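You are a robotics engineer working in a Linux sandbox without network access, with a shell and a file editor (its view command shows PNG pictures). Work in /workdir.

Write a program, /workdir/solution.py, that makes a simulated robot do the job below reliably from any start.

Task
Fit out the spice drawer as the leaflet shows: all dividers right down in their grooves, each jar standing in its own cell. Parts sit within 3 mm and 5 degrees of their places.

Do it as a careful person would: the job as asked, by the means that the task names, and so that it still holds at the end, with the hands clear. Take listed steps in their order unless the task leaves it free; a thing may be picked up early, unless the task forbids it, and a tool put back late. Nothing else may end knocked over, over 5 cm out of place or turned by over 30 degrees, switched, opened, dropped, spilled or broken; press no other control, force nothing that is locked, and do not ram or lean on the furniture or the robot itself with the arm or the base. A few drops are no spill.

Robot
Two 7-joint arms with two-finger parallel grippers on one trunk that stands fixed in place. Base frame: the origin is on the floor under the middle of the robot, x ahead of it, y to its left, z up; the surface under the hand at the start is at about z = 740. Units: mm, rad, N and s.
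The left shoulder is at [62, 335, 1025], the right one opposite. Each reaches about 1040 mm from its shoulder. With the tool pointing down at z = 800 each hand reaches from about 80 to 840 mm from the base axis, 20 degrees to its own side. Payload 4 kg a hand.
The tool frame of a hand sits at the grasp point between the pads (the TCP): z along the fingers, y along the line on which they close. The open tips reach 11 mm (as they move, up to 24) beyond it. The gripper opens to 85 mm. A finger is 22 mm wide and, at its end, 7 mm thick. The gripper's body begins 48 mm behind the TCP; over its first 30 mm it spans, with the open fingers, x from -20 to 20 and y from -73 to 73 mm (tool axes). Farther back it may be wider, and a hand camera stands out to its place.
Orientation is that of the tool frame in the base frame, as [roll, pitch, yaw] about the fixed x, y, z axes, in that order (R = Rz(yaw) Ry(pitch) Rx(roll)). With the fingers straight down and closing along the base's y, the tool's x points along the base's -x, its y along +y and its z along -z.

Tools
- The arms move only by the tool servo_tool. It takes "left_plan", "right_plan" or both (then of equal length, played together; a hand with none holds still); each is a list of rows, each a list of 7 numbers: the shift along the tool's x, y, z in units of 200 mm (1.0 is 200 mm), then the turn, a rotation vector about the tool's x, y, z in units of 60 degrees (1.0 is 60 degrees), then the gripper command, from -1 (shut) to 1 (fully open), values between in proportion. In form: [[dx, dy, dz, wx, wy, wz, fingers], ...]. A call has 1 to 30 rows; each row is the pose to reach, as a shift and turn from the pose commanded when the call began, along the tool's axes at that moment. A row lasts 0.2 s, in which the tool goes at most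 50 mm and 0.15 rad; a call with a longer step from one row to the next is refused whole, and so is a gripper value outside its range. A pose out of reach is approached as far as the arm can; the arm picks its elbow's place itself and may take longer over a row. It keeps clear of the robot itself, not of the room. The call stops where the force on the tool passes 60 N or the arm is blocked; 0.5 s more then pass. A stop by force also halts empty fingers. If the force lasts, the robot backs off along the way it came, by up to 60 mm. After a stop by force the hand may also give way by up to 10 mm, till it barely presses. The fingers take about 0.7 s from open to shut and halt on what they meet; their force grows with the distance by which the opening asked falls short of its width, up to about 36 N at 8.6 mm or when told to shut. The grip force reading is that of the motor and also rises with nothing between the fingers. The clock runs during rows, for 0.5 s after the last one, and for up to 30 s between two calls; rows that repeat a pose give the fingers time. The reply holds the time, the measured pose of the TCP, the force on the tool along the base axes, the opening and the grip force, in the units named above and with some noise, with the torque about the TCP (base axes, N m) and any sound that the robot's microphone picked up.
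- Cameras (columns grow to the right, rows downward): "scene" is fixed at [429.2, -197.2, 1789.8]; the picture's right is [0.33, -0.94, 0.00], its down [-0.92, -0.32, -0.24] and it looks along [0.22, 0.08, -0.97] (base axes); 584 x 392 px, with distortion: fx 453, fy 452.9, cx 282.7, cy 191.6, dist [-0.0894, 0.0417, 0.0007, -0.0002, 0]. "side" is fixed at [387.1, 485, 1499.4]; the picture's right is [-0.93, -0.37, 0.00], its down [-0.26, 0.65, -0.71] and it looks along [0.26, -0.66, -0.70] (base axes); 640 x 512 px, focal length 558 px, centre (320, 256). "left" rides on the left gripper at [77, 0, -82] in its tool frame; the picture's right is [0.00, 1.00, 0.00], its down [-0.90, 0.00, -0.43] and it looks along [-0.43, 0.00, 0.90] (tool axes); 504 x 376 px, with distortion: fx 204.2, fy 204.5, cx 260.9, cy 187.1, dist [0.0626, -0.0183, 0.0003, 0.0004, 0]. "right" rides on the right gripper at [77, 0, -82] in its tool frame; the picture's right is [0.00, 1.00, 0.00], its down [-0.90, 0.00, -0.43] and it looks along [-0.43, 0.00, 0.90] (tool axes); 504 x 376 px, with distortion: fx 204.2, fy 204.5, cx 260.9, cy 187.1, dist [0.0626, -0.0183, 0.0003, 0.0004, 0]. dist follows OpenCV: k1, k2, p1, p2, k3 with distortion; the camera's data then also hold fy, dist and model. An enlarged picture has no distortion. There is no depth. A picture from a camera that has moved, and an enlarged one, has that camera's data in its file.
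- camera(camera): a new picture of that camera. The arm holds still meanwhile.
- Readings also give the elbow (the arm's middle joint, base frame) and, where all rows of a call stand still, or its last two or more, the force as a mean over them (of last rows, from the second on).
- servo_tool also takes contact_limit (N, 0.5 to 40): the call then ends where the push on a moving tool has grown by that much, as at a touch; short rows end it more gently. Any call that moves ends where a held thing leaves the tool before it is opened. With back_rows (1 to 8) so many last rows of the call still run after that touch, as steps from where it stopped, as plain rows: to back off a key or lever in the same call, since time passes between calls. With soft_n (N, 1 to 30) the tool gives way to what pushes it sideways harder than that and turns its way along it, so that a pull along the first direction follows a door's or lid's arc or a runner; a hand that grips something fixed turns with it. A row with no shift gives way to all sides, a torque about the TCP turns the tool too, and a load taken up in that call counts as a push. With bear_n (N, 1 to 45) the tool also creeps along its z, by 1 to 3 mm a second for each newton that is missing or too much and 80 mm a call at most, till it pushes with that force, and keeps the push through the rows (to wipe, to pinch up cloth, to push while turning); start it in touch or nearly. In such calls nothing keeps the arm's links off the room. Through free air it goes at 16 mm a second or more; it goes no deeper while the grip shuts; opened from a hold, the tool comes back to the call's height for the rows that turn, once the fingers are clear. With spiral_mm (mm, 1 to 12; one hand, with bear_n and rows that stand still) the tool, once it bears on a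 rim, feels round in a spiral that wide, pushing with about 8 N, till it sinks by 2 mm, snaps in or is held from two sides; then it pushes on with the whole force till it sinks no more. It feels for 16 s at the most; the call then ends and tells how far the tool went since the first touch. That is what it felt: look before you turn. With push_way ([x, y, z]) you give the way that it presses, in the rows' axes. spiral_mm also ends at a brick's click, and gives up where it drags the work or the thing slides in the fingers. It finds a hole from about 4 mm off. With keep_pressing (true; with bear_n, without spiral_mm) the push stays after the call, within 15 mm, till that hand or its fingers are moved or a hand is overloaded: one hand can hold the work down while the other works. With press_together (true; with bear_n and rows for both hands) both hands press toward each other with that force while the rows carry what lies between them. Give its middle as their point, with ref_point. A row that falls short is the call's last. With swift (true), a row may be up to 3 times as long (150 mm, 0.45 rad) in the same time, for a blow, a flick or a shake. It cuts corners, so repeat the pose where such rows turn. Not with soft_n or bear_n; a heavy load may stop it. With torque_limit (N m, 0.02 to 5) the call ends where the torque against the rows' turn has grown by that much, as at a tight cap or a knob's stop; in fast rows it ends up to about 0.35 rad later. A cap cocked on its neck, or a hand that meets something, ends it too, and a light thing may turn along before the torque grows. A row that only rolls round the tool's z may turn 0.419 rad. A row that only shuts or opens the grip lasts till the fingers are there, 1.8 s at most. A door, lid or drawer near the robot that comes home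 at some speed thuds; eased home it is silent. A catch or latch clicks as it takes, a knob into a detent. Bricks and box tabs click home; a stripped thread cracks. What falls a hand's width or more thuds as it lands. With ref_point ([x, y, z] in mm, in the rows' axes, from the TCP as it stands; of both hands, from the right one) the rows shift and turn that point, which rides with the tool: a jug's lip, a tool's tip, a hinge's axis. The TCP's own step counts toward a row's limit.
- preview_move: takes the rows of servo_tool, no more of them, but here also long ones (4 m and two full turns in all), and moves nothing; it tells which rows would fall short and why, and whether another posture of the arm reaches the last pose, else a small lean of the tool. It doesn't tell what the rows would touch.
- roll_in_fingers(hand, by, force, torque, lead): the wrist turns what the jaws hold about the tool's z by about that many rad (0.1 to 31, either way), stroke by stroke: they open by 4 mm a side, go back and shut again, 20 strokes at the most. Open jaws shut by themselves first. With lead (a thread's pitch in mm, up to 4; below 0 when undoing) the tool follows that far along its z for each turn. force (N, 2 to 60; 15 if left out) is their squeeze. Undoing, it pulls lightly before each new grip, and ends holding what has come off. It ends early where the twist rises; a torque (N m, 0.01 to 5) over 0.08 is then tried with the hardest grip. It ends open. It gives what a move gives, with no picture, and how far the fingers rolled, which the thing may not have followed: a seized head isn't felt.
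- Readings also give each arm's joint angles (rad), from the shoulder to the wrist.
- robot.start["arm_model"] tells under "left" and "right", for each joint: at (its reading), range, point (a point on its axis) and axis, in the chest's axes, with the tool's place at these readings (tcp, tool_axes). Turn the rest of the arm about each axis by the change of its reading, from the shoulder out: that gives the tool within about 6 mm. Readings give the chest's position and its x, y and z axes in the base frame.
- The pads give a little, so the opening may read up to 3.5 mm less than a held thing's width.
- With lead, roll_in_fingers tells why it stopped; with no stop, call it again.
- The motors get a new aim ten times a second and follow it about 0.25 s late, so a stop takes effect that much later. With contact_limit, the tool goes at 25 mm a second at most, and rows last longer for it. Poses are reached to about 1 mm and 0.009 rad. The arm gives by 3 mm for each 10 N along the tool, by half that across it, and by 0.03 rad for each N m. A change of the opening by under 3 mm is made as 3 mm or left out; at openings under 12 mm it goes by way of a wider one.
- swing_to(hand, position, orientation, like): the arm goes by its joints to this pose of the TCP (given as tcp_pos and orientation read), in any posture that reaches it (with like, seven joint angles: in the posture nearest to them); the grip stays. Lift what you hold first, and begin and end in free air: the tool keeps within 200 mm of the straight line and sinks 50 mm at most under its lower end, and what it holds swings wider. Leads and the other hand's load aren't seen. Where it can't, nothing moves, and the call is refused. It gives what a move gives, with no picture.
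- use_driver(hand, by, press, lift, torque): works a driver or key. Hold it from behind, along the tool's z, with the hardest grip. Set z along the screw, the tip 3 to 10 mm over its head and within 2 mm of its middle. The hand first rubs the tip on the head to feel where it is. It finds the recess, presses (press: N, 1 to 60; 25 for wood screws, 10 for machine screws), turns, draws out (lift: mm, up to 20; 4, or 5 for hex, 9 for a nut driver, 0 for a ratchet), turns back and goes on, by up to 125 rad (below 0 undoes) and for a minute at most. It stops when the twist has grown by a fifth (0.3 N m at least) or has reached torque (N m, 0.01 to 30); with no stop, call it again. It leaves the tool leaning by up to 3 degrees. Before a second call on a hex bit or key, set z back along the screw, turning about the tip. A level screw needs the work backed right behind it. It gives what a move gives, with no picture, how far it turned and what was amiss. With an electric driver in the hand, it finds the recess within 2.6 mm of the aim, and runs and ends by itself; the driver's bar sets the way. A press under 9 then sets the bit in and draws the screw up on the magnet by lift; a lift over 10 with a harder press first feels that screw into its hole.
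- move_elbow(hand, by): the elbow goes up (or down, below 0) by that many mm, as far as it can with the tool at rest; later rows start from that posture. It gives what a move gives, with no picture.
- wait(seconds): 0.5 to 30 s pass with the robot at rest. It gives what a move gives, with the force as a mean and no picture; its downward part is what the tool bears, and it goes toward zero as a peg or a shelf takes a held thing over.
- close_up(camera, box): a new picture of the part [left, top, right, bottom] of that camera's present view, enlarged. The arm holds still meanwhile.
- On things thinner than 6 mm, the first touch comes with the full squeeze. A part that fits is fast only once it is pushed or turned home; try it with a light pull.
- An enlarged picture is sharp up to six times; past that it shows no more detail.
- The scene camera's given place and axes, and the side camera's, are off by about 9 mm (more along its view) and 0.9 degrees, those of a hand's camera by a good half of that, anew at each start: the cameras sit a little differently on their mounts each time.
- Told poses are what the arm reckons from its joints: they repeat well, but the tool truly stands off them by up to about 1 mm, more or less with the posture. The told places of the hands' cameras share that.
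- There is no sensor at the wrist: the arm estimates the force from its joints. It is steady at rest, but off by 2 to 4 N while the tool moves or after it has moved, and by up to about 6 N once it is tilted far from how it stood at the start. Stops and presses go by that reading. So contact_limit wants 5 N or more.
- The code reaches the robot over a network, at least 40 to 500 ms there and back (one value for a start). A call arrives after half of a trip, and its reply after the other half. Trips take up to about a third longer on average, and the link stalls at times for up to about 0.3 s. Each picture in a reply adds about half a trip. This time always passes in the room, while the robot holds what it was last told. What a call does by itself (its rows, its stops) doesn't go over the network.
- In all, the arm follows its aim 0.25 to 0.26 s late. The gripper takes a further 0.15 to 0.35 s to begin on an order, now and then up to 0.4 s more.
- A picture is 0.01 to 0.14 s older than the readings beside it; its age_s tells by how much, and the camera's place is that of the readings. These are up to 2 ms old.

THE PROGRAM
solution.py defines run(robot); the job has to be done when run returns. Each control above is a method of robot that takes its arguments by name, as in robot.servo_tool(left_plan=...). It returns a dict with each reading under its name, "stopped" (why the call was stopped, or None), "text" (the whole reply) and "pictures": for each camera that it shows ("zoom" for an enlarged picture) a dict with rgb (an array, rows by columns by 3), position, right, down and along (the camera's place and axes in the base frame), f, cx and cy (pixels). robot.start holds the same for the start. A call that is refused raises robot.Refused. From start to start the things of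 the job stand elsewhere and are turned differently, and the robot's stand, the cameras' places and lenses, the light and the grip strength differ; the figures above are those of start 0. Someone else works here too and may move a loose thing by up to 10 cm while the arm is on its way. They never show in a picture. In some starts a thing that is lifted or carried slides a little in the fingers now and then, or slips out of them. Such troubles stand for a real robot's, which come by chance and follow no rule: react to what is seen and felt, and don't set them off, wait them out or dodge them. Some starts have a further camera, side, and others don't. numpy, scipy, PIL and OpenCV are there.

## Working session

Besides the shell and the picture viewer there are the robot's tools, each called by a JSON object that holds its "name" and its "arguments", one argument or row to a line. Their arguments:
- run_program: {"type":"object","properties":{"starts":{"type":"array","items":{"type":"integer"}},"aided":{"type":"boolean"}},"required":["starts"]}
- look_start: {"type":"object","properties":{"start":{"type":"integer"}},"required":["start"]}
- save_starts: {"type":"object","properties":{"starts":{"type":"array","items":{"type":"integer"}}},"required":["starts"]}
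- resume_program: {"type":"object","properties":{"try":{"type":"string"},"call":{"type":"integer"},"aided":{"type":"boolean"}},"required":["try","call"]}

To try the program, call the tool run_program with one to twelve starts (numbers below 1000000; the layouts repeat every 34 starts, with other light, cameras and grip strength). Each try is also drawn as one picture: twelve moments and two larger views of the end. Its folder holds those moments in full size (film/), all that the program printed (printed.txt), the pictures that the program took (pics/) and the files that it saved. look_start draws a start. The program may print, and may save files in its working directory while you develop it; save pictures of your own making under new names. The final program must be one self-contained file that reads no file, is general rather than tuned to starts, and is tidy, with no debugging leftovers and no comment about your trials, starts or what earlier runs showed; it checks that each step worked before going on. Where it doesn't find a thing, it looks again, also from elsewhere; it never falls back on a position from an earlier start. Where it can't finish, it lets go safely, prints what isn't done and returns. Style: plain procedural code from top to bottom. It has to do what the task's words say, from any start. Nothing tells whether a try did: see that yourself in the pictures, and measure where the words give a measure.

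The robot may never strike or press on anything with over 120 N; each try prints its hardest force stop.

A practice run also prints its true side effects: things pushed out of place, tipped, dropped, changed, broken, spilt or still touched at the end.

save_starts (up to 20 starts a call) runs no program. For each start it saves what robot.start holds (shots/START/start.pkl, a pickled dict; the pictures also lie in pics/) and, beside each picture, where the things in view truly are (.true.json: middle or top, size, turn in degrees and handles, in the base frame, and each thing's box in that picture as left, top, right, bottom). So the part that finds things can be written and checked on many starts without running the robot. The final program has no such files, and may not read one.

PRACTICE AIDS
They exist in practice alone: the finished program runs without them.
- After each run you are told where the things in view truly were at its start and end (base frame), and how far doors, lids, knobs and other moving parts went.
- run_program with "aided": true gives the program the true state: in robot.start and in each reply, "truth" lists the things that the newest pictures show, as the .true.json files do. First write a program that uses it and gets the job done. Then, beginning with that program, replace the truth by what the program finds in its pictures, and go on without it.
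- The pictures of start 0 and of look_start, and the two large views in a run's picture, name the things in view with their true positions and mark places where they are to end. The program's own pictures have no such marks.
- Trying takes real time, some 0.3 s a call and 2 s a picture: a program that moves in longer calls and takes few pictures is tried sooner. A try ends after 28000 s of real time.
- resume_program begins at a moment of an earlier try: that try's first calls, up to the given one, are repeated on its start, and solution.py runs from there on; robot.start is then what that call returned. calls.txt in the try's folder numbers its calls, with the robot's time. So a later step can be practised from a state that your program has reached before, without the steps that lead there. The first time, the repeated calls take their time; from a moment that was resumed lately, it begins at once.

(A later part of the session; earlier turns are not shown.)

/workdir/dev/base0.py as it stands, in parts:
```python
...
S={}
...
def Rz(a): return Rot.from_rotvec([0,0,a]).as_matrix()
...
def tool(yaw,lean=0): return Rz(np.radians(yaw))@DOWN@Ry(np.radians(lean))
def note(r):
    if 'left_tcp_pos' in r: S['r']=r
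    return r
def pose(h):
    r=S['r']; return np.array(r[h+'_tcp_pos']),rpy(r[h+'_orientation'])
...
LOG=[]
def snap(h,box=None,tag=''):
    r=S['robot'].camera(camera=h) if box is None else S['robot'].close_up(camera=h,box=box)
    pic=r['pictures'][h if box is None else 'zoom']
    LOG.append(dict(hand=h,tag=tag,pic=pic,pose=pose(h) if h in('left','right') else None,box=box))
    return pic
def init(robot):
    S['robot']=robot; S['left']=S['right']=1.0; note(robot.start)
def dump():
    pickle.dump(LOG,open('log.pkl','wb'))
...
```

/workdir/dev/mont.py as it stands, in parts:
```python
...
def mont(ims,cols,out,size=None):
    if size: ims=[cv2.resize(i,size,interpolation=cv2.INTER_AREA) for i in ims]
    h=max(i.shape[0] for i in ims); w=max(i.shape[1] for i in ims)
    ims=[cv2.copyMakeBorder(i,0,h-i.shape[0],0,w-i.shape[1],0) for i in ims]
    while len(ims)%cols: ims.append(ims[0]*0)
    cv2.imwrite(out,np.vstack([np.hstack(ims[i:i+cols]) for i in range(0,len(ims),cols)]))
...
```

View /workdir/tmp/a.png

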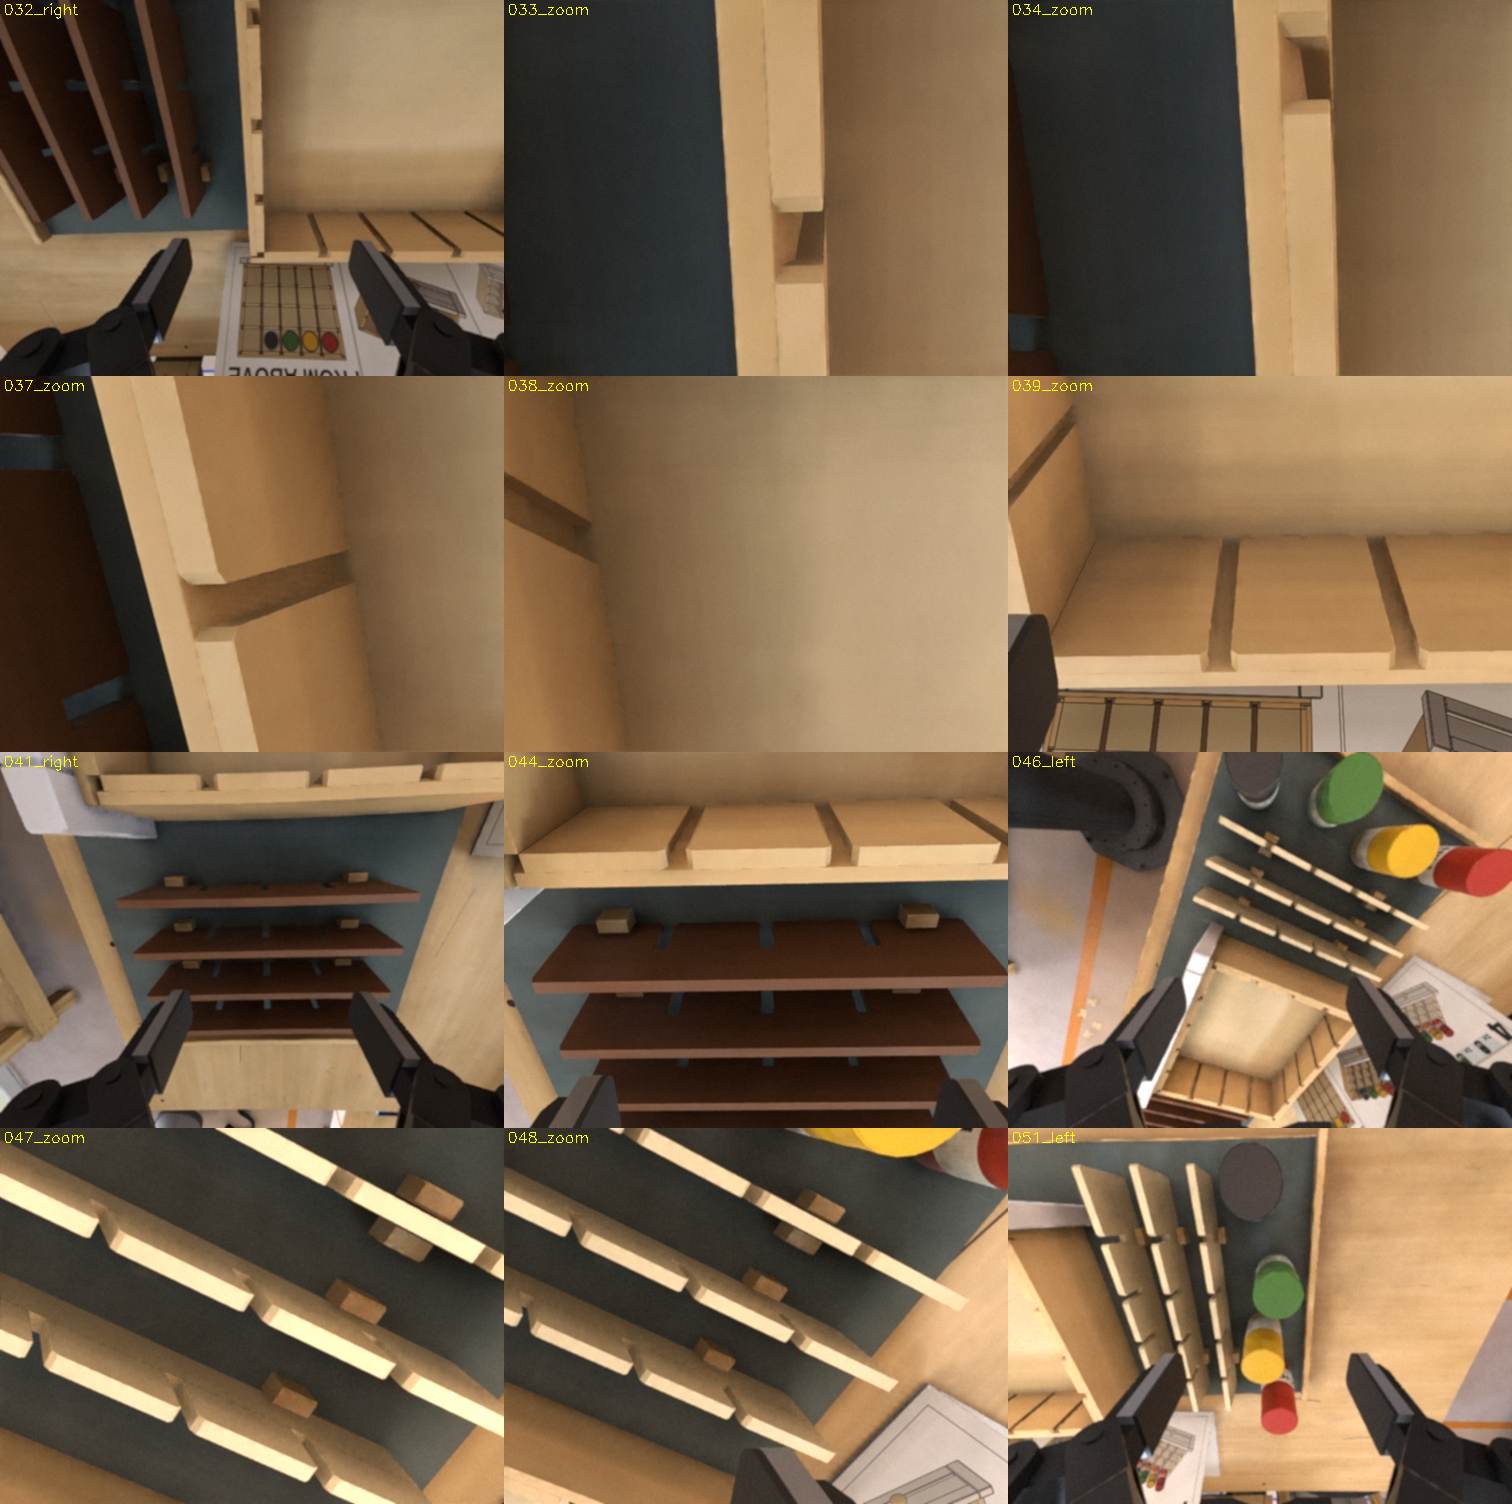

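```bash
cd /workdir; cat > dev/v0.py <<'E'
import numpy as np, cv2, pickle
from scipy.spatial.transform import Rotation as Rot
from scipy.optimize import least_squares
def rv(w): return Rot.from_rotvec(w).as_matrix()
def view(pic,mount=np.zeros(6)):
    R=np.array([pic['right'],pic['down'],pic['along']],float)
    U,_,V=np.linalg.svd(R); R=U@V
    return dict(c=np.array(pic['position'])+R.T@mount[:3],R=rv(mount[3:])@R,f=np.array([pic['f'],pic.get('fy',pic['f'])]),o=np.array([pic['cx'],pic['cy']])-0.5,dist=pic.get('dist'),rgb=pic['rgb'])
def proj(v,P):
    q=(P-v['c'])@v['R'].T; z=np.maximum(q[...,2:],1e-3); n=q[...,:2]/z
    if v['dist'] is not None:
        k1,k2,p1,p2,_=v['dist']; x,y=n[...,0],n[...,1]; r=np.minimum(x*x+y*y,3.0); s=1+k1*r+k2*r*r
        n=np.stack([x*s+2*p1*x*y+p2*(r+2*x*x),y*s+p1*(r+2*y*y)+2*p2*x*y],-1)
    return n*v['f']+v['o']
def rect(v,o,ex,ey,nx,ny):
    X,Y=np.meshgrid(np.arange(nx),np.arange(ny))
    uv=proj(v,o+X[...,None]*ex+Y[...,None]*ey).astype(np.float32)
    return cv2.remap(v['rgb'],uv[...,0],uv[...,1],cv2.INTER_CUBIC)
E
cat > tmp/t1.py <<'E'
import sys; sys.path.insert(0,'dev')
from v0 import *; from mont import mont
L=pickle.load(open('runs/005_start20/log.pkl','rb'))
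ims=[]
for i in (1,2,4,6):
    v=view(L[i]['pic'])
    im=rect(v,np.array([820,60,820.]),np.array([0,-.5,0]),np.array([-.5,0,0]),720,660)[:,:,::-1].copy()
    for k in range(0,720,100): cv2.line(im,(k,0),(k,660),(255,0,0),1); cv2.line(im,(0,k),(720,k),(255,0,0),1)
    ims.append(im)
mont(ims,2,'tmp/a.png')
E
python3 tmp/t1.py
```

```text
(no output)
```

View /workdir/tmp/a.png

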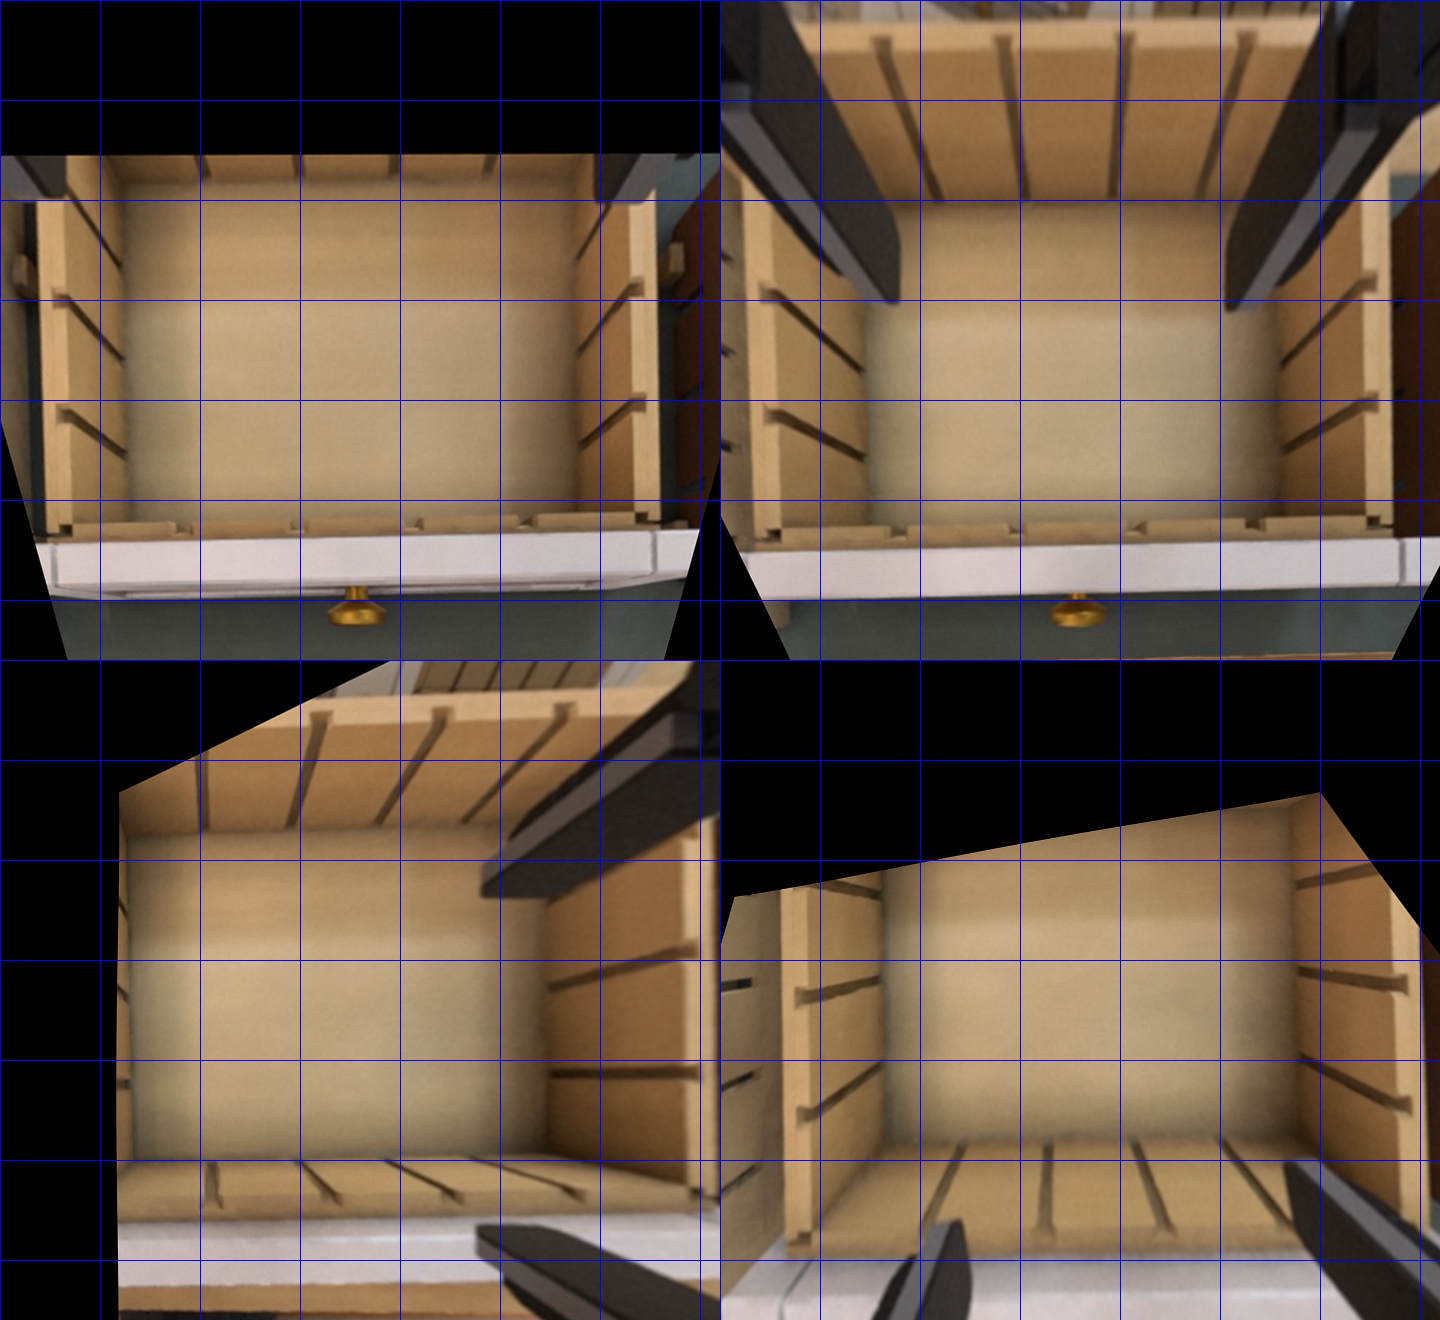

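```bash
cd /workdir; cat >> dev/v0.py <<'E'
from scipy.ndimage import map_coordinates, gaussian_filter1d
def sample(img,uv):
    sh=uv.shape[:-1]; m=uv.reshape(-1,2).astype(np.float32)
    return np.stack([map_coordinates(img[...,k],[m[:,1],m[:,0]],order=1,mode='nearest') for k in range(3)],-1).reshape(*sh,3)
def hidden(c,P,boxes):
    d=c-P; d=np.where(np.abs(d)<1e-9,1e-9,d); out=np.zeros(len(P),bool)
    for lo,hi in boxes:
        a=(np.array(lo)+0.3-P)/d; b=(np.array(hi)-0.3-P)/d
        t0=np.minimum(a,b).max(1); t1=np.maximum(a,b).min(1)
        out|=(t1>np.maximum(t0,0))&(t0<1)
    return out
def search(v,P,T,reach):
    uv=proj(v,P); t=proj(v,P+T)-uv; ln=np.linalg.norm(t,axis=1); t/=ln[:,None]; n=np.stack([-t[:,1],t[:,0]],1)
    s=np.arange(-reach-2,reach+2.01,0.25)
    g=uv[:,None,None]+s[None,:,None,None]*n[:,None,None]+np.arange(-2,3)[None,None,:,None]*t[:,None,None]
    img=v.setdefault('img',v['rgb'].astype(np.float32))
    prof=sample(img,g).mean(2)
    d=gaussian_filter1d(prof,2.5,axis=1,order=1)*4
    m=np.linalg.norm(d,axis=2)
    pk=np.zeros_like(m,bool); pk[:,8:-8]=((m>=np.roll(m,1,1))&(m>np.roll(m,-1,1)))[:,8:-8]
    sc=np.where(pk,np.sqrt(m)*np.exp(-0.5*(s/(0.7*reach))**2),0); k=sc.argmax(1); i=np.arange(len(P)); k=np.clip(k,1,len(s)-2)
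    a,b,c=m[i,k-1],m[i,k],m[i,k+1]; off=s[k]+0.25*0.5*(a-c)/np.minimum(a-2*b+c,-1e-9)
    h,w=img.shape[:2]
    ok=(sc.max(1)>0)&(b>3)&(uv[:,0]>3)&(uv[:,0]<w-4)&(uv[:,1]>3)&(uv[:,1]<h-4)&(((P-v['c'])@v['R'][2])>20)
    return uv+off[:,None]*n,n,b,ok
E
cat > tmp/t2.py <<'E'
import sys; sys.path.insert(0,'dev')
from v0 import *; from mont import mont
L=pickle.load(open('runs/005_start20/log.pkl','rb'))+[l for l in pickle.load(open('runs/006_start20/log.pkl','rb')) if l['hand']=='right']
names='p A B t H hf gw PW P0 P1 PH'.split()
d0=np.array([54,130,103,13,80,8,7,157,116,136,92.])
def model(d):
    p,A,B,t,H,hf,gw,PW,P0,P1,PH=d; E=[]
    def add(a,b,n,tag): 
        a=np.array(a,float);b=np.array(b,float)
        for k in range(n): E.append((a+(b-a)*(k+.5)/n,(b-a)/np.linalg.norm(b-a),tag))
    for s in(-1,1):
        add([s*(A+t),-B,H],[s*(A+t),B+t,H],30,0)
        for j in range(4):
            y=(j-1.5)*p; add([s*A,y-18,H],[s*A,y+18,H],6,1); add([s*A,y-18,hf],[s*A,y+18,hf],6,2)
        for j in range(5):
            x=(j-2)*p; add([x-18,s*B,H],[x+18,s*B,H],6,1); add([x-18,s*B,hf],[x+18,s*B,hf],6,2)
        for e in(-1,1):
            for j in range(3): add([s*A,(j-1)*p+e*gw/2,30],[s*A,(j-1)*p+e*gw/2,H-8],8,3)
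            for j in range(4): add([(j-1.5)*p+e*gw/2,s*B,30],[(j-1.5)*p+e*gw/2,s*B,H-8],8,3)
        add([s*PW,-P0-3,PH],[s*PW,-P1+3,PH],3,4)
    add([-A-t,B+t,H],[A+t,B+t,H],30,0)
    add([-150,-P0,PH],[150,-P0,PH],30,4); add([-150,-P1,PH],[150,-P1,PH],30,4)
    boxes=[([A,-B-t,0],[A+t,B+t,H]),([-A-t,-B-t,0],[-A,B+t,H]),([-A,B,0],[A,B+t,H]),([-A,-B-t,0],[A,-B,H]),([-PW,-P1,0],[PW,-P0,PH])]
    return np.array([e[0] for e in E]),np.array([e[1] for e in E]),np.array([e[2] for e in E]),boxes
def world(x): return np.array([x[0],x[1],754.]),rv([0,0,x[2]])
x=np.r_[660,-121,np.radians(-89),np.zeros(6),d0]
# hand-picked groove tops from the rectified views: (view, rect px, model point)
pts=[(1,(55,296),(-136,0)),(1,(59,410),(-136,-54)),(1,(644,286),(136,0)),(1,(646,401),(136,-54)),(2,(41,290),(-136,0)),(2,(44,410),(-136,-54)),(2,(657,280),(136,0)),(2,(659,400),(136,-54)),(2,(161,37),(-81,109)),(2,(526,32),(81,109)),(4,(322,52),(-27,109)),(4,(566,43),(81,109)),(4,(698,288),(136,54)),(4,(700,413),(136,0)),(6,(76,336),(-136,0)),(6,(79,455),(-136,-54)),(6,(688,325),(136,0)),(6,(692,445),(136,-54))]
obs=[proj(view(L[i]['pic']),np.array([820-.5*q[1],60-.5*q[0],820])) for i,q,_ in pts]
def r0(y):
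    o,R=world(y); return np.r_[np.concatenate([proj(view(L[i]['pic'],y[3:9]),o+R@np.array([*m,y[9]]))-ob for (i,_,m),ob in zip(pts,obs)]),y[3:6]/5,y[6:9]/.01]
s=least_squares(r0,np.r_[x[:9],80]); print(s.x.round(4),np.abs(s.fun).max()); x[:9]=s.x[:9]; x[9+4]=s.x[9]
for it,reach in enumerate([5,4,4,3,3,2,2]):
    P,T,tag,boxes=model(x[9:]); o,R=world(x); M=[]
    for l in L:
        v=view(l['pic'],x[3:9]); z=v['f'][0]/204
        q,n,b,ok=search(v,o+P@R.T,T@R.T,reach*z**.7)
        ok&=~hidden(R.T@(v['c']-o),P,boxes)
        if it<3: ok&=tag!=2
        M.append((q,n,ok))
    def res(y):
        P=model(y[9:])[0]; o,R=world(y); W=o+P@R.T
        return np.r_[np.concatenate([((proj(view(l['pic'],y[3:9]),W[ok])-q[ok])*n[ok]).sum(1)/(l['pic']['f']/204)**.7 for l,(q,n,ok) in zip(L,M)]),(y[9:]-d0)/30]
    s=least_squares(res,x,loss='cauchy',f_scale=0.4,x_scale='jac',max_nfev=15); x=s.x
    print(x[:2].round(2),np.degrees(x[2]).round(2),x[3:6].round(2),np.degrees(x[6:9]).round(2),dict(zip(names,x[9:].round(2).tolist())),np.median(np.abs(s.fun)).round(3))
np.save('tmp/x.npy',x)
ims=[]
for l,(q,n,ok) in zip(L,M):
    v=view(l['pic'],x[3:9]); im=v['rgb'][:,:,::-1].copy(); P,T,tag,boxes=model(x[9:]); o,R=world(x)
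    vis=~hidden(R.T@(v['c']-o),P,boxes)&(((o+P@R.T-v['c'])@v['R'][2])>20)
    for u in proj(v,o+P@R.T)[vis]:
        if np.abs(u).max()<1000: cv2.circle(im,(int(u[0]*16),int(u[1]*16)),14,(255,0,0),-1,cv2.LINE_AA,4)
    ims.append(im)
mont([ims[i] for i in (1,2,4,6,7,8,10,12,14)],3,'tmp/a.png')
E
python3 tmp/t2.py
```

```text
[ 6.567590e+02 -1.204065e+02 -1.541600e+00  8.809200e+00 -1.719700e+00
 -1.450400e+00 -3.500000e-03  4.120000e-02  2.710000e-02  8.405950e+01] 43.39757319158366
[ 657.9  -120.91] -88.72 [ 4.62 -2.4   2.41] [-0.59  1.85  0.71] {'p': 54.23, 'A': 131.29, 'B': 104.12, 't': 12.34, 'H': 79.35, 'hf': 8.0, 'gw': 3.75, 'PW': 156.68, 'P0': 115.4, 'P1': 135.29, 'PH': 91.67} 0.977
[ 658.93 -120.85] -88.96 [ 0.75 -3.41  4.66] [-0.62  1.19  0.23] {'p': 54.78, 'A': 131.86, 'B': 104.94, 't': 12.02, 'H': 76.14, 'hf': 8.0, 'gw': 2.68, 'PW': 156.96, 'P0': 116.69, 'P1': 136.07, 'PH': 91.02} 0.737
[ 659.06 -120.9 ] -89.01 [ 0.12 -3.41  5.  ] [-0.65  1.09  0.15] {'p': 54.96, 'A': 131.94, 'B': 105.1, 't': 12.0, 'H': 75.58, 'hf': 8.0, 'gw': 2.46, 'PW': 156.95, 'P0': 116.78, 'P1': 136.14, 'PH': 91.02} 0.706
[ 659.08 -120.87] -89.0 [-0.09 -3.63  5.26] [-0.61  1.05  0.17] {'p': 55.02, 'A': 131.98, 'B': 105.15, 't': 11.99, 'H': 75.32, 'hf': 7.79, 'gw': 2.35, 'PW': 156.92, 'P0': 116.82, 'P1': 136.12, 'PH': 90.94} 0.747
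[ 658.99 -120.81] -88.93 [-0.34 -3.79  5.39] [-0.59  1.    0.23] {'p': 55.1, 'A': 131.97, 'B': 105.11, 't': 12.0, 'H': 75.26, 'hf': 7.85, 'gw': 2.09, 'PW': 156.89, 'P0': 116.77, 'P1': 136.06, 'PH': 90.87} 0.766
[ 658.92 -120.76] -88.84 [-0.33 -3.93  5.61] [-0.57  0.98  0.31] {'p': 55.15, 'A': 131.99, 'B': 105.05, 't': 12.0, 'H': 75.13, 'hf': 7.48, 'gw': 1.86, 'PW': 157.02, 'P0': 116.71, 'P1': 135.96, 'PH': 90.79} 0.593
[ 658.81 -120.79] -88.77 [-0.3  -4.06  5.89] [-0.56  0.98  0.37] {'p': 55.17, 'A': 132.01, 'B': 104.93, 't': 11.98, 'H': 75.02, 'hf': 7.01, 'gw': 1.7, 'PW': 157.04, 'P0': 116.57, 'P1': 135.79, 'PH': 90.67} 0.593
```

View /workdir/tmp/a.png

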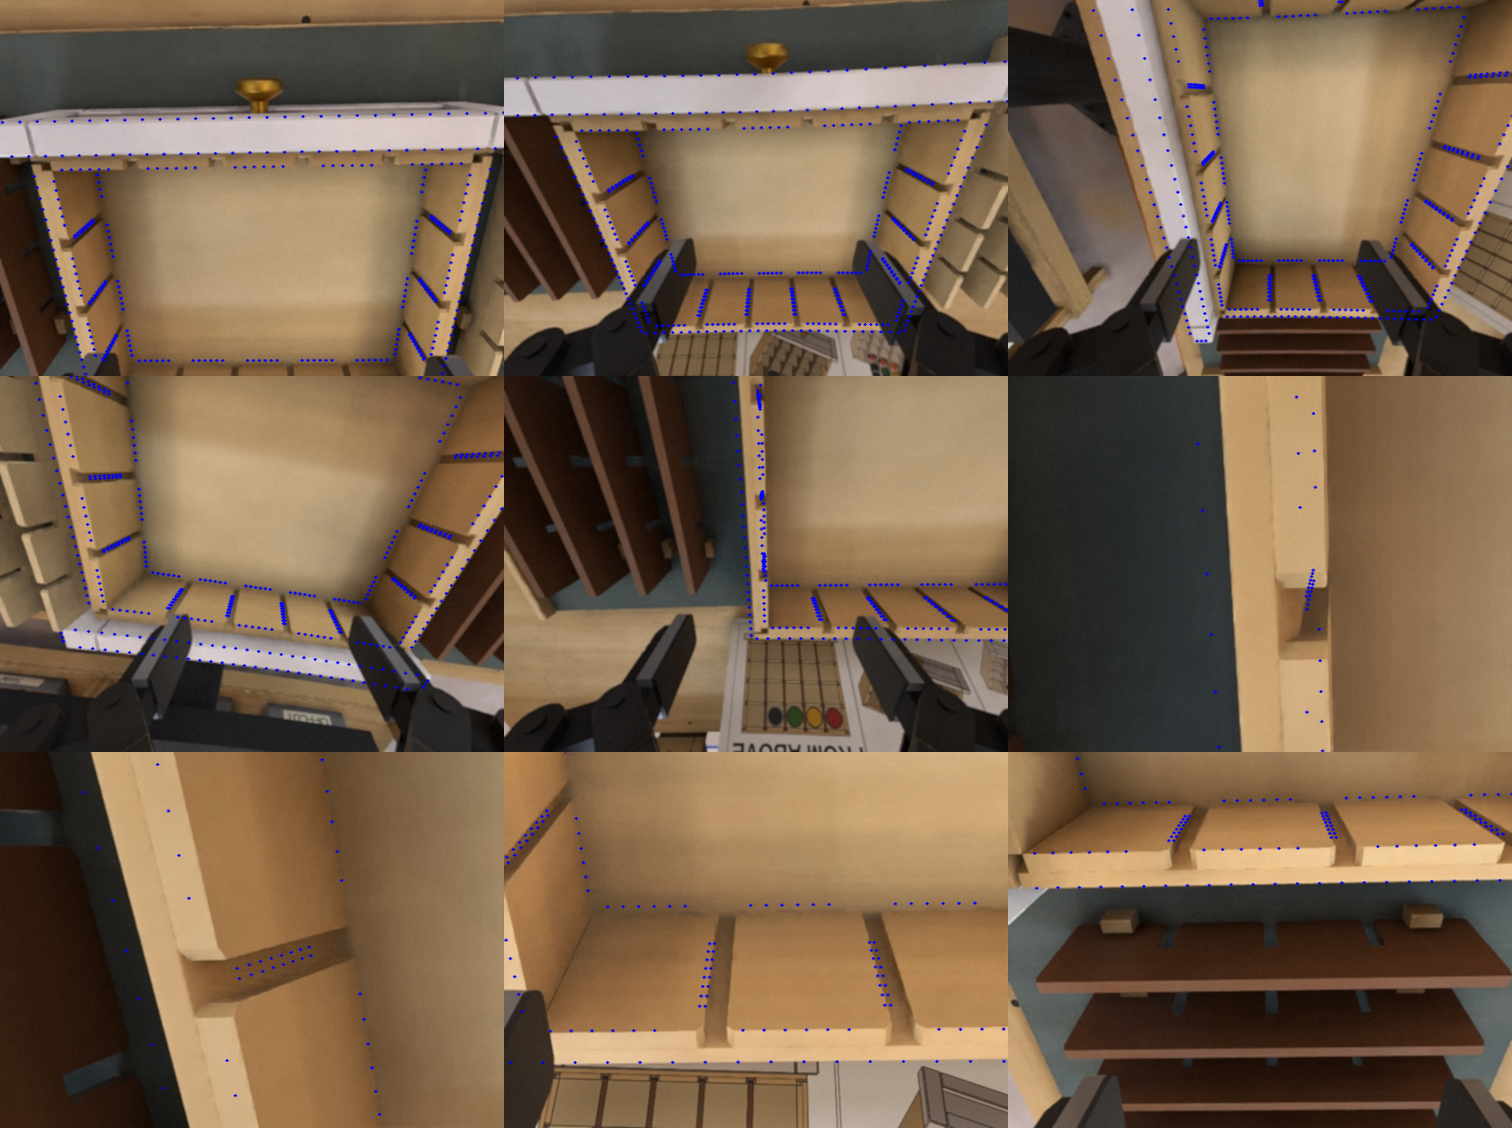

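```bash
cd /workdir; python3 - <<'E'
s=open('dev/v0.py').read()
s=s.replace("def search(v,P,T,reach):","def search(v,P,T,reach,Bv):")
s=s.replace("    m=np.linalg.norm(d,axis=2)\n","    m=np.linalg.norm(d,axis=2)\n    sg=np.sign(((proj(v,P+Bv)-uv)*n).sum(1))\n    m=np.where(sg[:,None]!=0,np.maximum(d.sum(2)*sg[:,None]/1.732,0),m)\n")
open('dev/v0.py','w').write(s)
s=open('tmp/t2.py').read()
s=s.replace("(4,(698,288),(136,54)),(4,(700,413),(136,0))","(4,(698,288),(136,0)),(4,(700,413),(136,-54))")
s=s.replace("def add(a,b,n,tag): ","def add(a,b,n,tag,br=(0,0,0)): ").replace("np.linalg.norm(b-a),tag))","np.linalg.norm(b-a),tag,br))")
s=s.replace("B+t,H],30,0)\n        for","B+t,H],30,0,(-s,0,0))\n        for")
s=s.replace("[s*A,y+18,H],6,1)","[s*A,y+18,H],6,1,(s,0,0))").replace("[x+18,s*B,H],6,1)","[x+18,s*B,H],6,1,(0,s,0))")
s=s.replace("gw/2,H-8],8,3)","gw/2,H-8],8,3,(0,e,0))").replace("s*B,H-8],8,3)","s*B,H-8],8,3,(e,0,0))")
s=s.replace("[150,-P0,PH],30,4)","[150,-P0,PH],30,4,(0,-1,0))")
s=s.replace("[e[2] for e in E]),boxes","[e[2] for e in E]),boxes,np.array([e[3] for e in E],float)").replace("P,T,tag,boxes=","P,T,tag,boxes,Bv=").replace("reach*z**.7)","reach*z**.7,Bv@R.T)")
s=s.replace("[54,130,103,13,80,8,7,157,116,136,92.]","[54,132,105,12,78,10,7,157,117,136,92.]").replace("[5,4,4,3,3,2,2]","[6,5,4,4,3,3,2,2,2]")
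s=s.replace("ims=[]\nfor l","""r=s.fun; k=0
for l,(q,n,ok) in zip(L,M):
    e=r[k:k+ok.sum()]; k+=ok.sum(); print(int(l['pic']['f']),[ (int((tag[ok]==t).sum()),round(float(np.median(np.abs(e[tag[ok]==t]))),2)) for t in range(5) if (tag[ok]==t).any()])
ims=[]
for l""")
open('tmp/t2.py','w').write(s)
E
python3 tmp/t2.py
```

```text
[ 6.593426e+02 -1.216915e+02 -1.551100e+00 -5.940000e+00 -6.320000e-01
 -6.271000e-01 -8.700000e-03  1.000000e-03  1.700000e-03  8.387110e+01] 1.5797419104449943
[ 658.72 -120.95] -88.51 [-4.75 -0.75  0.23] [-0.71  0.29  0.35] {'p': 53.87, 'A': 131.71, 'B': 104.74, 't': 12.12, 'H': 81.06, 'hf': 10.0, 'gw': 6.51, 'PW': 156.93, 'P0': 115.81, 'P1': 135.96, 'PH': 92.12} 0.208
[ 658.7  -120.99] -88.57 [-4.82 -3.25  5.27] [-0.7   0.29  0.29] {'p': 53.87, 'A': 131.72, 'B': 104.79, 't': 12.1, 'H': 75.52, 'hf': 10.0, 'gw': 6.5, 'PW': 159.65, 'P0': 116.47, 'P1': 135.71, 'PH': 91.16} 0.171
[ 658.7  -120.99] -88.57 [-4.82 -3.28  5.35] [-0.7   0.29  0.3 ] {'p': 53.87, 'A': 131.73, 'B': 104.79, 't': 12.1, 'H': 75.43, 'hf': 10.0, 'gw': 6.5, 'PW': 157.1, 'P0': 116.48, 'P1': 135.7, 'PH': 91.17} 0.166
[ 658.7  -120.98] -88.56 [-4.83 -3.31  5.31] [-0.69  0.28  0.3 ] {'p': 53.87, 'A': 131.74, 'B': 104.79, 't': 12.08, 'H': 75.48, 'hf': 12.33, 'gw': 6.5, 'PW': 157.11, 'P0': 116.49, 'P1': 135.71, 'PH': 91.2} 0.187
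[ 658.7  -120.97] -88.56 [-4.84 -3.32  5.31] [-0.68  0.28  0.3 ] {'p': 53.87, 'A': 131.75, 'B': 104.78, 't': 12.08, 'H': 75.48, 'hf': 12.48, 'gw': 6.5, 'PW': 157.11, 'P0': 116.49, 'P1': 135.71, 'PH': 91.19} 0.181
[ 658.7  -120.97] -88.56 [-4.85 -3.33  5.31] [-0.68  0.28  0.3 ] {'p': 53.87, 'A': 131.75, 'B': 104.78, 't': 12.08, 'H': 75.47, 'hf': 12.49, 'gw': 6.5, 'PW': 157.11, 'P0': 116.49, 'P1': 135.71, 'PH': 91.19} 0.181
[ 658.7  -120.97] -88.56 [-4.84 -3.32  5.32] [-0.69  0.28  0.3 ] {'p': 53.87, 'A': 131.75, 'B': 104.79, 't': 12.08, 'H': 75.46, 'hf': 12.49, 'gw': 6.5, 'PW': 157.11, 'P0': 116.49, 'P1': 135.7, 'PH': 91.19} 0.176
[ 658.7  -120.97] -88.56 [-4.84 -3.32  5.32] [-0.69  0.28  0.3 ] {'p': 53.87, 'A': 131.75, 'B': 104.79, 't': 12.08, 'H': 75.46, 'hf': 12.49, 'gw': 6.5, 'PW': 157.11, 'P0': 116.49, 'P1': 135.7, 'PH': 91.19} 0.176
[ 658.7  -120.97] -88.56 [-4.84 -3.32  5.32] [-0.69  0.28  0.3 ] {'p': 53.87, 'A': 131.75, 'B': 104.79, 't': 12.08, 'H': 75.46, 'hf': 12.49, 'gw': 6.5, 'PW': 157.11, 'P0': 116.49, 'P1': 135.7, 'PH': 91.19} 0.176
204 [(71, 0.41), (79, 0.09), (62, 0.53), (157, 0.14), (66, 0.3)]
391 [(42, 0.13), (55, 0.08), (67, 0.65), (94, 0.18), (56, 0.11)]
204 [(69, 0.13), (91, 0.2), (59, 0.32), (136, 0.17), (54, 0.07)]
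204 [(62, 0.1), (64, 0.21), (89, 0.23), (205, 0.13), (47, 0.17)]
204 [(39, 0.31), (40, 0.21), (94, 0.35), (168, 0.12), (47, 0.18)]
204 [(72, 0.52), (96, 0.28), (59, 0.19), (160, 0.12), (47, 0.15)]
204 [(38, 0.18), (38, 0.18), (54, 0.72), (155, 0.09), (49, 0.35)]
204 [(42, 0.14), (36, 0.22), (43, 0.33), (94, 0.17)]
1025 [(5, 0.26), (4, 0.04), (8, 0.1), (16, 0.1)]
831 [(6, 0.13), (5, 0.22), (8, 0.05), (16, 0.24)]
833 [(7, 0.35), (6, 0.05), (6, 0.43), (16, 0.38)]
835 [(3, 0.84), (9, 0.84)]
619 [(14, 0.04), (20, 0.18), (17, 0.53), (48, 0.18)]
204 [(26, 0.52), (22, 0.12), (3, 0.76), (6, 0.1)]
414 [(22, 0.07), (19, 0.13), (16, 0.49), (47, 0.37)]
```

```bash
cd /workdir; cat > tmp/t3.py <<'E'
import sys; sys.path.insert(0,'dev')
from v0 import *; from mont import mont
x=np.load('tmp/x.npy')
L=[l for l in pickle.load(open('runs/006_start20/log.pkl','rb'))]
o=np.array([x[0],x[1],754.]);R=rv([0,0,x[2]]); H=x[13]
def show(i,org,ex,ey,res,n=(500,400),step=5):
    v=view(L[i]['pic'],x[3:9]); im=rect(v,org,np.array(ex)*res,np.array(ey)*res,*n)[:,:,::-1].copy()
    im=np.clip((im.astype(float)-np.percentile(im,2))/(np.percentile(im,99.5)-np.percentile(im,2))*255,0,255).astype(np.uint8)
    s=int(round(step/res))
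    for a in range(0,n[0],s):
        for b in range(0,n[1],s): cv2.circle(im,(a,b),1,(255,0,0),-1)
    return im
W=lambda *p:o+R@np.array(p,float)
ims=[show(1,W(125,10,H),R[:,0],-R[:,1],.05,step=1),show(2,W(125,-44,H),R[:,0],-R[:,1],.05,step=1),show(3,W(132,-12.5,H+4),R[:,1],[0,0,-1],.05,step=1),show(5,W(68.5,105,H+4),R[:,0],[0,0,-1],.05,step=1),show(3,W(132,-12.5,24),R[:,1],[0,0,-1],.05,step=1)]
ims.append(show(7,np.array([760,-317,815.]),[-1,-.025,0],[0,0,-1],.25,step=5))
mont(ims,3,'tmp/a.png')
E
python3 tmp/t3.py
```

```text
(no output)
```

View /workdir/tmp/a.png

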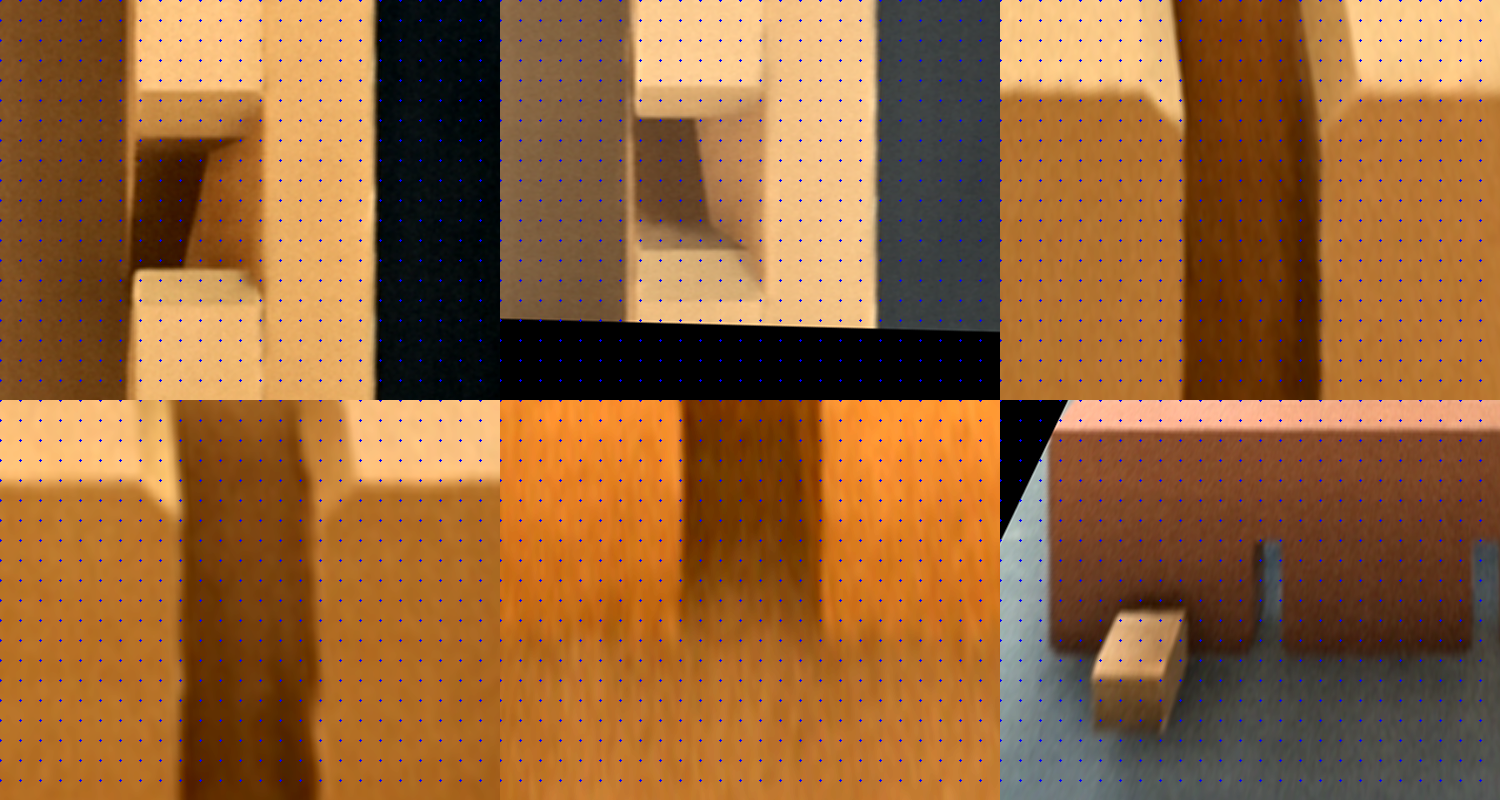

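```bash
cd /workdir; cat >> dev/base0.py <<'E'
CMD={}
def cmove(h,p,R,g=None,step=40,ang=0.12,hold=0,say=True,**kw):
    if g is not None: S[h]=g
    if h not in CMD: CMD[h]=pose(h)
    while True:
        p0,R0=CMD[h]
        d=R0.T@(np.array(p)-p0); w=Rot.from_matrix(R0.T@R).as_rotvec()
        n=int(max(1,np.ceil(np.linalg.norm(d)/step),np.ceil(np.linalg.norm(w)/ang)))
        m=min(n,30-hold)
        rows=[[*(d*k/n/200),*(w*k/n/(np.pi/3)),S[h]] for k in range(1,m+1)]
        rows+= [rows[-1]]*hold
        r=note(S['robot'].servo_tool(**{h+'_plan':[[float(x) for x in q] for q in rows]},**kw))
        p1,R1=pose(h)
        CMD[h]=(p0+R0@d*m/n,R0@Rot.from_rotvec(w*m/n).as_matrix())
        if r['stopped'] or np.linalg.norm(CMD[h][0]-p1)>8: CMD[h]=(p1,R1)
        if say: print(h,'t',r['time'],'to',np.round(p,1),'err',np.round(p1-p,1),np.round(Rot.from_matrix(R1@R.T).as_rotvec()*1000).astype(int),'F',r[h+'_contact_force'],'w',r[h+'_gripper_width'],r[h+'_grip_force'],r['stopped'],[k for k in r if k not in S['robot'].start and 'joints allow' not in k and k!='pictures'])
        if m==n or r['stopped']: return r
def scene_zoom(P,half,tag=''):
    c=S['robot'].start['pictures']['scene']; q=np.array([c['right'],c['down'],c['along']])@(np.array(P)-c['position'])
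    u=c['cx']+c['f']*q[0]/q[2]; v=c['cy']+c['f']*q[1]/q[2]; w=half*c['f']/q[2]
    r=S['robot'].close_up(camera='scene',box=[int(u-w*1.49),int(v-w),int(u+w*1.49),int(v+w)])
    LOG.append(dict(hand='scene',tag=tag,pic=r['pictures']['zoom'],pose=(pose('left'),pose('right'))))
G=lambda w: w/42.5-1
E
cat dev/base0.py - > solution.py <<'E'
def run(robot):
    init(robot)
    cmove('left',[400,450,1100],tool(0,0))
    cmove('right',[500,-250,1050],tool(-90,0))
    cmove('right',[550,-150,1050],tool(-180,0))
    cmove('right',[650,-100,1200],tool(-180,90)); print(S['r']['right_joint angles'])
    for w in (0,20,44,56):
        cmove('right',[650,-100,1200],tool(-180,90),g=G(w),hold=5)
        scene_zoom([610,-100,1200],90,w)
    R=tool(-180,90)@Rz(np.pi/2)
    cmove('right',[650,-100,1200],R,g=G(20))
    scene_zoom([590,-100,1200],130,'side')
    cmove('right',[650,-100,1200],tool(-180,90))
    cmove('right',[600,-120,1000],tool(-180,20))
    rng=np.random.default_rng(0)
    for k in range(6):
        p=np.array([640,-120,900])+rng.uniform(-40,40,3); R=tool(-180+rng.uniform(-90,0),20)
        cmove('right',p+[0,0,40],R,say=False)
        cmove('right',p,R)
        cmove('right',p-[0,0,5],R,step=2)
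        cmove('right',p-[0,0,5],R,hold=5)
    print('drawer')
    R=tool(-180+1.4,0); p=np.array([659,-121-138,880.])
    cmove('right',p,R,g=G(30)); cmove('right',p-[0,0,48],R,contact_limit=10)
    cmove('right',p-[0,0,48],R,g=-1,hold=5); print(S['r']['text'])
    for k in range(1,5): cmove('right',p-[18*k,0,48],R,step=6); print(S['r']['right_moment'])
    cmove('right',p-[72,0,48],R,g=G(30),hold=5)
    cmove('right',p-[72,0,-60],R)
    snap('right')
    dump()
E
```

```text
(no output)
```

{"name": "run_program", "arguments": {
  "starts": [20],
  "aided": true
}}

```text
start 20: the program ran to its end; ended at 86 s after 50 calls; force stops 0; side effects: none; picture: runs/007_start20/film.png
truly, at the start (base frame, mm): spice drawer middle [639.0, -121.0, 800.0], turned -89.0 degrees; long divider middle [629.0, 78.0, 782.0], turned 1.0 degrees; long divider middle [628.0, 121.0, 782.0], turned 1.0 degrees; long divider middle [627.0, 164.0, 782.0], turned 1.0 degrees; short divider middle [639.0, -322.0, 782.0], turned 1.0 degrees; short divider middle [640.0, -365.0, 782.0], turned 1.0 degrees; short divider middle [641.0, -408.0, 782.0], turned 1.0 degrees; short divider middle [642.0, -451.0, 782.0], turned 1.0 degrees; chili jar middle [739.0, 233.0, 799.0], turned -109.0 degrees; mustard jar middle [662.0, 215.0, 799.0], turned 160.0 degrees; parsley jar middle [587.0, 229.0, 799.0], turned -85.0 degrees; pepper jar middle [509.0, 209.0, 799.0], turned 94.0 degrees
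truly, at the end (base frame, mm): spice drawer middle [586.0, -123.0, 800.0], turned -94.0 degrees; long divider middle [629.0, 78.0, 782.0], turned 1.0 degrees; long divider middle [628.0, 121.0, 782.0], turned 1.0 degrees; long divider middle [627.0, 164.0, 782.0], turned 1.0 degrees; short divider middle [639.0, -322.0, 782.0], turned 1.0 degrees; short divider middle [640.0, -365.0, 782.0], turned 1.0 degrees; short divider middle [641.0, -408.0, 782.0], turned 1.0 degrees; short divider middle [642.0, -451.0, 782.0], turned 1.0 degrees; chili jar middle [739.0, 233.0, 799.0], turned -109.0 degrees; mustard jar middle [662.0, 215.0, 799.0], turned 160.0 degrees; parsley jar middle [587.0, 229.0, 799.0], turned -85.0 degrees; pepper jar middle [509.0, 209.0, 799.0], turned 94.0 degrees; spice drawer kit board middle [634.0, -122.0, 754.0], turned -89.0 degrees; spice drawer leaflet middle [929.0, -89.0, 873.0], turned -92.0 degrees
ight t 65.2 to [ 669.1 -116.7  879. ] err [0.1 0.9 0.5] [-4  1  0] F [-1.8, -0.4, 1.2] w 19.8 0.0 None ['left_mean force', 'right_mean force']
right t 67.2 to [ 602.3 -150.1  913.6] err [-0.5  1.1 -0. ] [-4  0  1] F [-0.2, 0.3, -0.4] w 19.8 0.1 None []
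right t 68.4 to [ 602.3 -150.1  908.6] err [-0.1  0.6 -0.1] [-4  0  1] F [-0.8, 0.8, 0.4] w 19.8 0.0 None []
right t 70.2 to [ 602.3 -150.1  908.6] err [0.  0.6 0.3] [-2 -1  2] F [-0.9, 0.8, 0.4] w 19.8 0.1 None ['left_mean force', 'right_mean force']
drawer
right t 72.0 to [ 659. -259.  880.] err [0.  1.5 0.3] [8 5 0] F [-2.5, -1.1, -1.1] w 30.1 0.0 None []
right t 74.5 to [ 659. -259.  832.] err [0.5 0.4 0.5] [2 2 0] F [-1.0, 1.9, -0.6] w 30.1 0.1 None []
right t 76.9 to [ 659. -259.  832.] err [0.3 0.7 0.4] [2 2 2] F [-1.4, 2.3, -0.7] w 12.2 41.4 None ['left_mean force', 'right_mean force']
time: 76.9
left_tcp_pos: [400.4, 449.3, 1100.3]
left_orientation: [-3.141, 0.0, 3.141]
left_contact_force: [-0.2, 0.0, -0.9]
left_mean force: [-0.24, -0.11, -0.96]
left_moment: [0.02, 0.09, -0.01]
left_gripper_width: 85.1
left_grip_force: 0.0
left_joint angles: [-1.321, 0.389, -1.407, 1.534, 0.384, 1.543, 3.058]
left_elbow: [87.1, 482.0, 1417.0]
right_tcp_pos: [659.3, -258.3, 832.4]
right_orientation: [-3.14, 0.002, 0.026]
right_contact_force: [-1.4, 2.3, -0.7]
right_mean force: [-1.32, 2.24, -0.79]
right_moment: [-0.2, -0.01, 0.32]
right_gripper_width: 12.2
right_grip_force: 41.4
right_joint angles: [-0.354, 1.332, -1.477, 1.145, 1.312, 1.587, -0.756]
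right_elbow: [437.9, -481.8, 1131.0]
right joints allow a turn about the tool's z of: [3.491, -3.84]
chest position: [-0.1, -0.0, 1024.8]
chest axes: [[1.0, 0.0, 0.0], [0.0, 1.0, 0.0], [0.0, 0.0, 1.0]]
right t 78.0 to [ 641. -259.  832.] err [ 3.7 -2.1 -0.7] [  0  -7 -24] F [4.7, -1.0, -0.6] w 12.2 41.5 None []
[-0.08, -0.26, -0.36]
right t 79.2 to [ 623. -259.  832.] err [ 3.7 -2.3 -1.2] [ -1  -7 -35] F [7.4, -0.9, -0.3] w 12.5 42.0 None []
[-0.03, 0.21, -0.85]
right t 80.4 to [ 605. -259.  832.] err [ 3.3 -2.3 -1.7] [ -2  -8 -35] F [5.8, -0.2, -1.8] w 12.8 41.5 None []
[-0.16, -0.2, -0.89]
right t 81.6 to [ 587. -259.  832.] err [ 2.7 -1.8 -1.8] [ -1  -3 -35] F [3.9, 0.0, -2.2] w 13.1 41.1 None []
[-0.17, -0.32, -0.87]
right t 84.2 to [ 587. -259.  832.] err [ 2.7 -1.9 -1.8] [ -1  -3 -33] F [-0.3, 1.7, -1.8] w 30.1 0.0 None ['left_mean force', 'right_mean force']
right t 86.2 to [ 587. -259.  940.] err [ 0.5  0.2 -0.5] [ 0 -4  2] F [-0.5, 0.0, -1.9] w 30.1 0.1 None []
```

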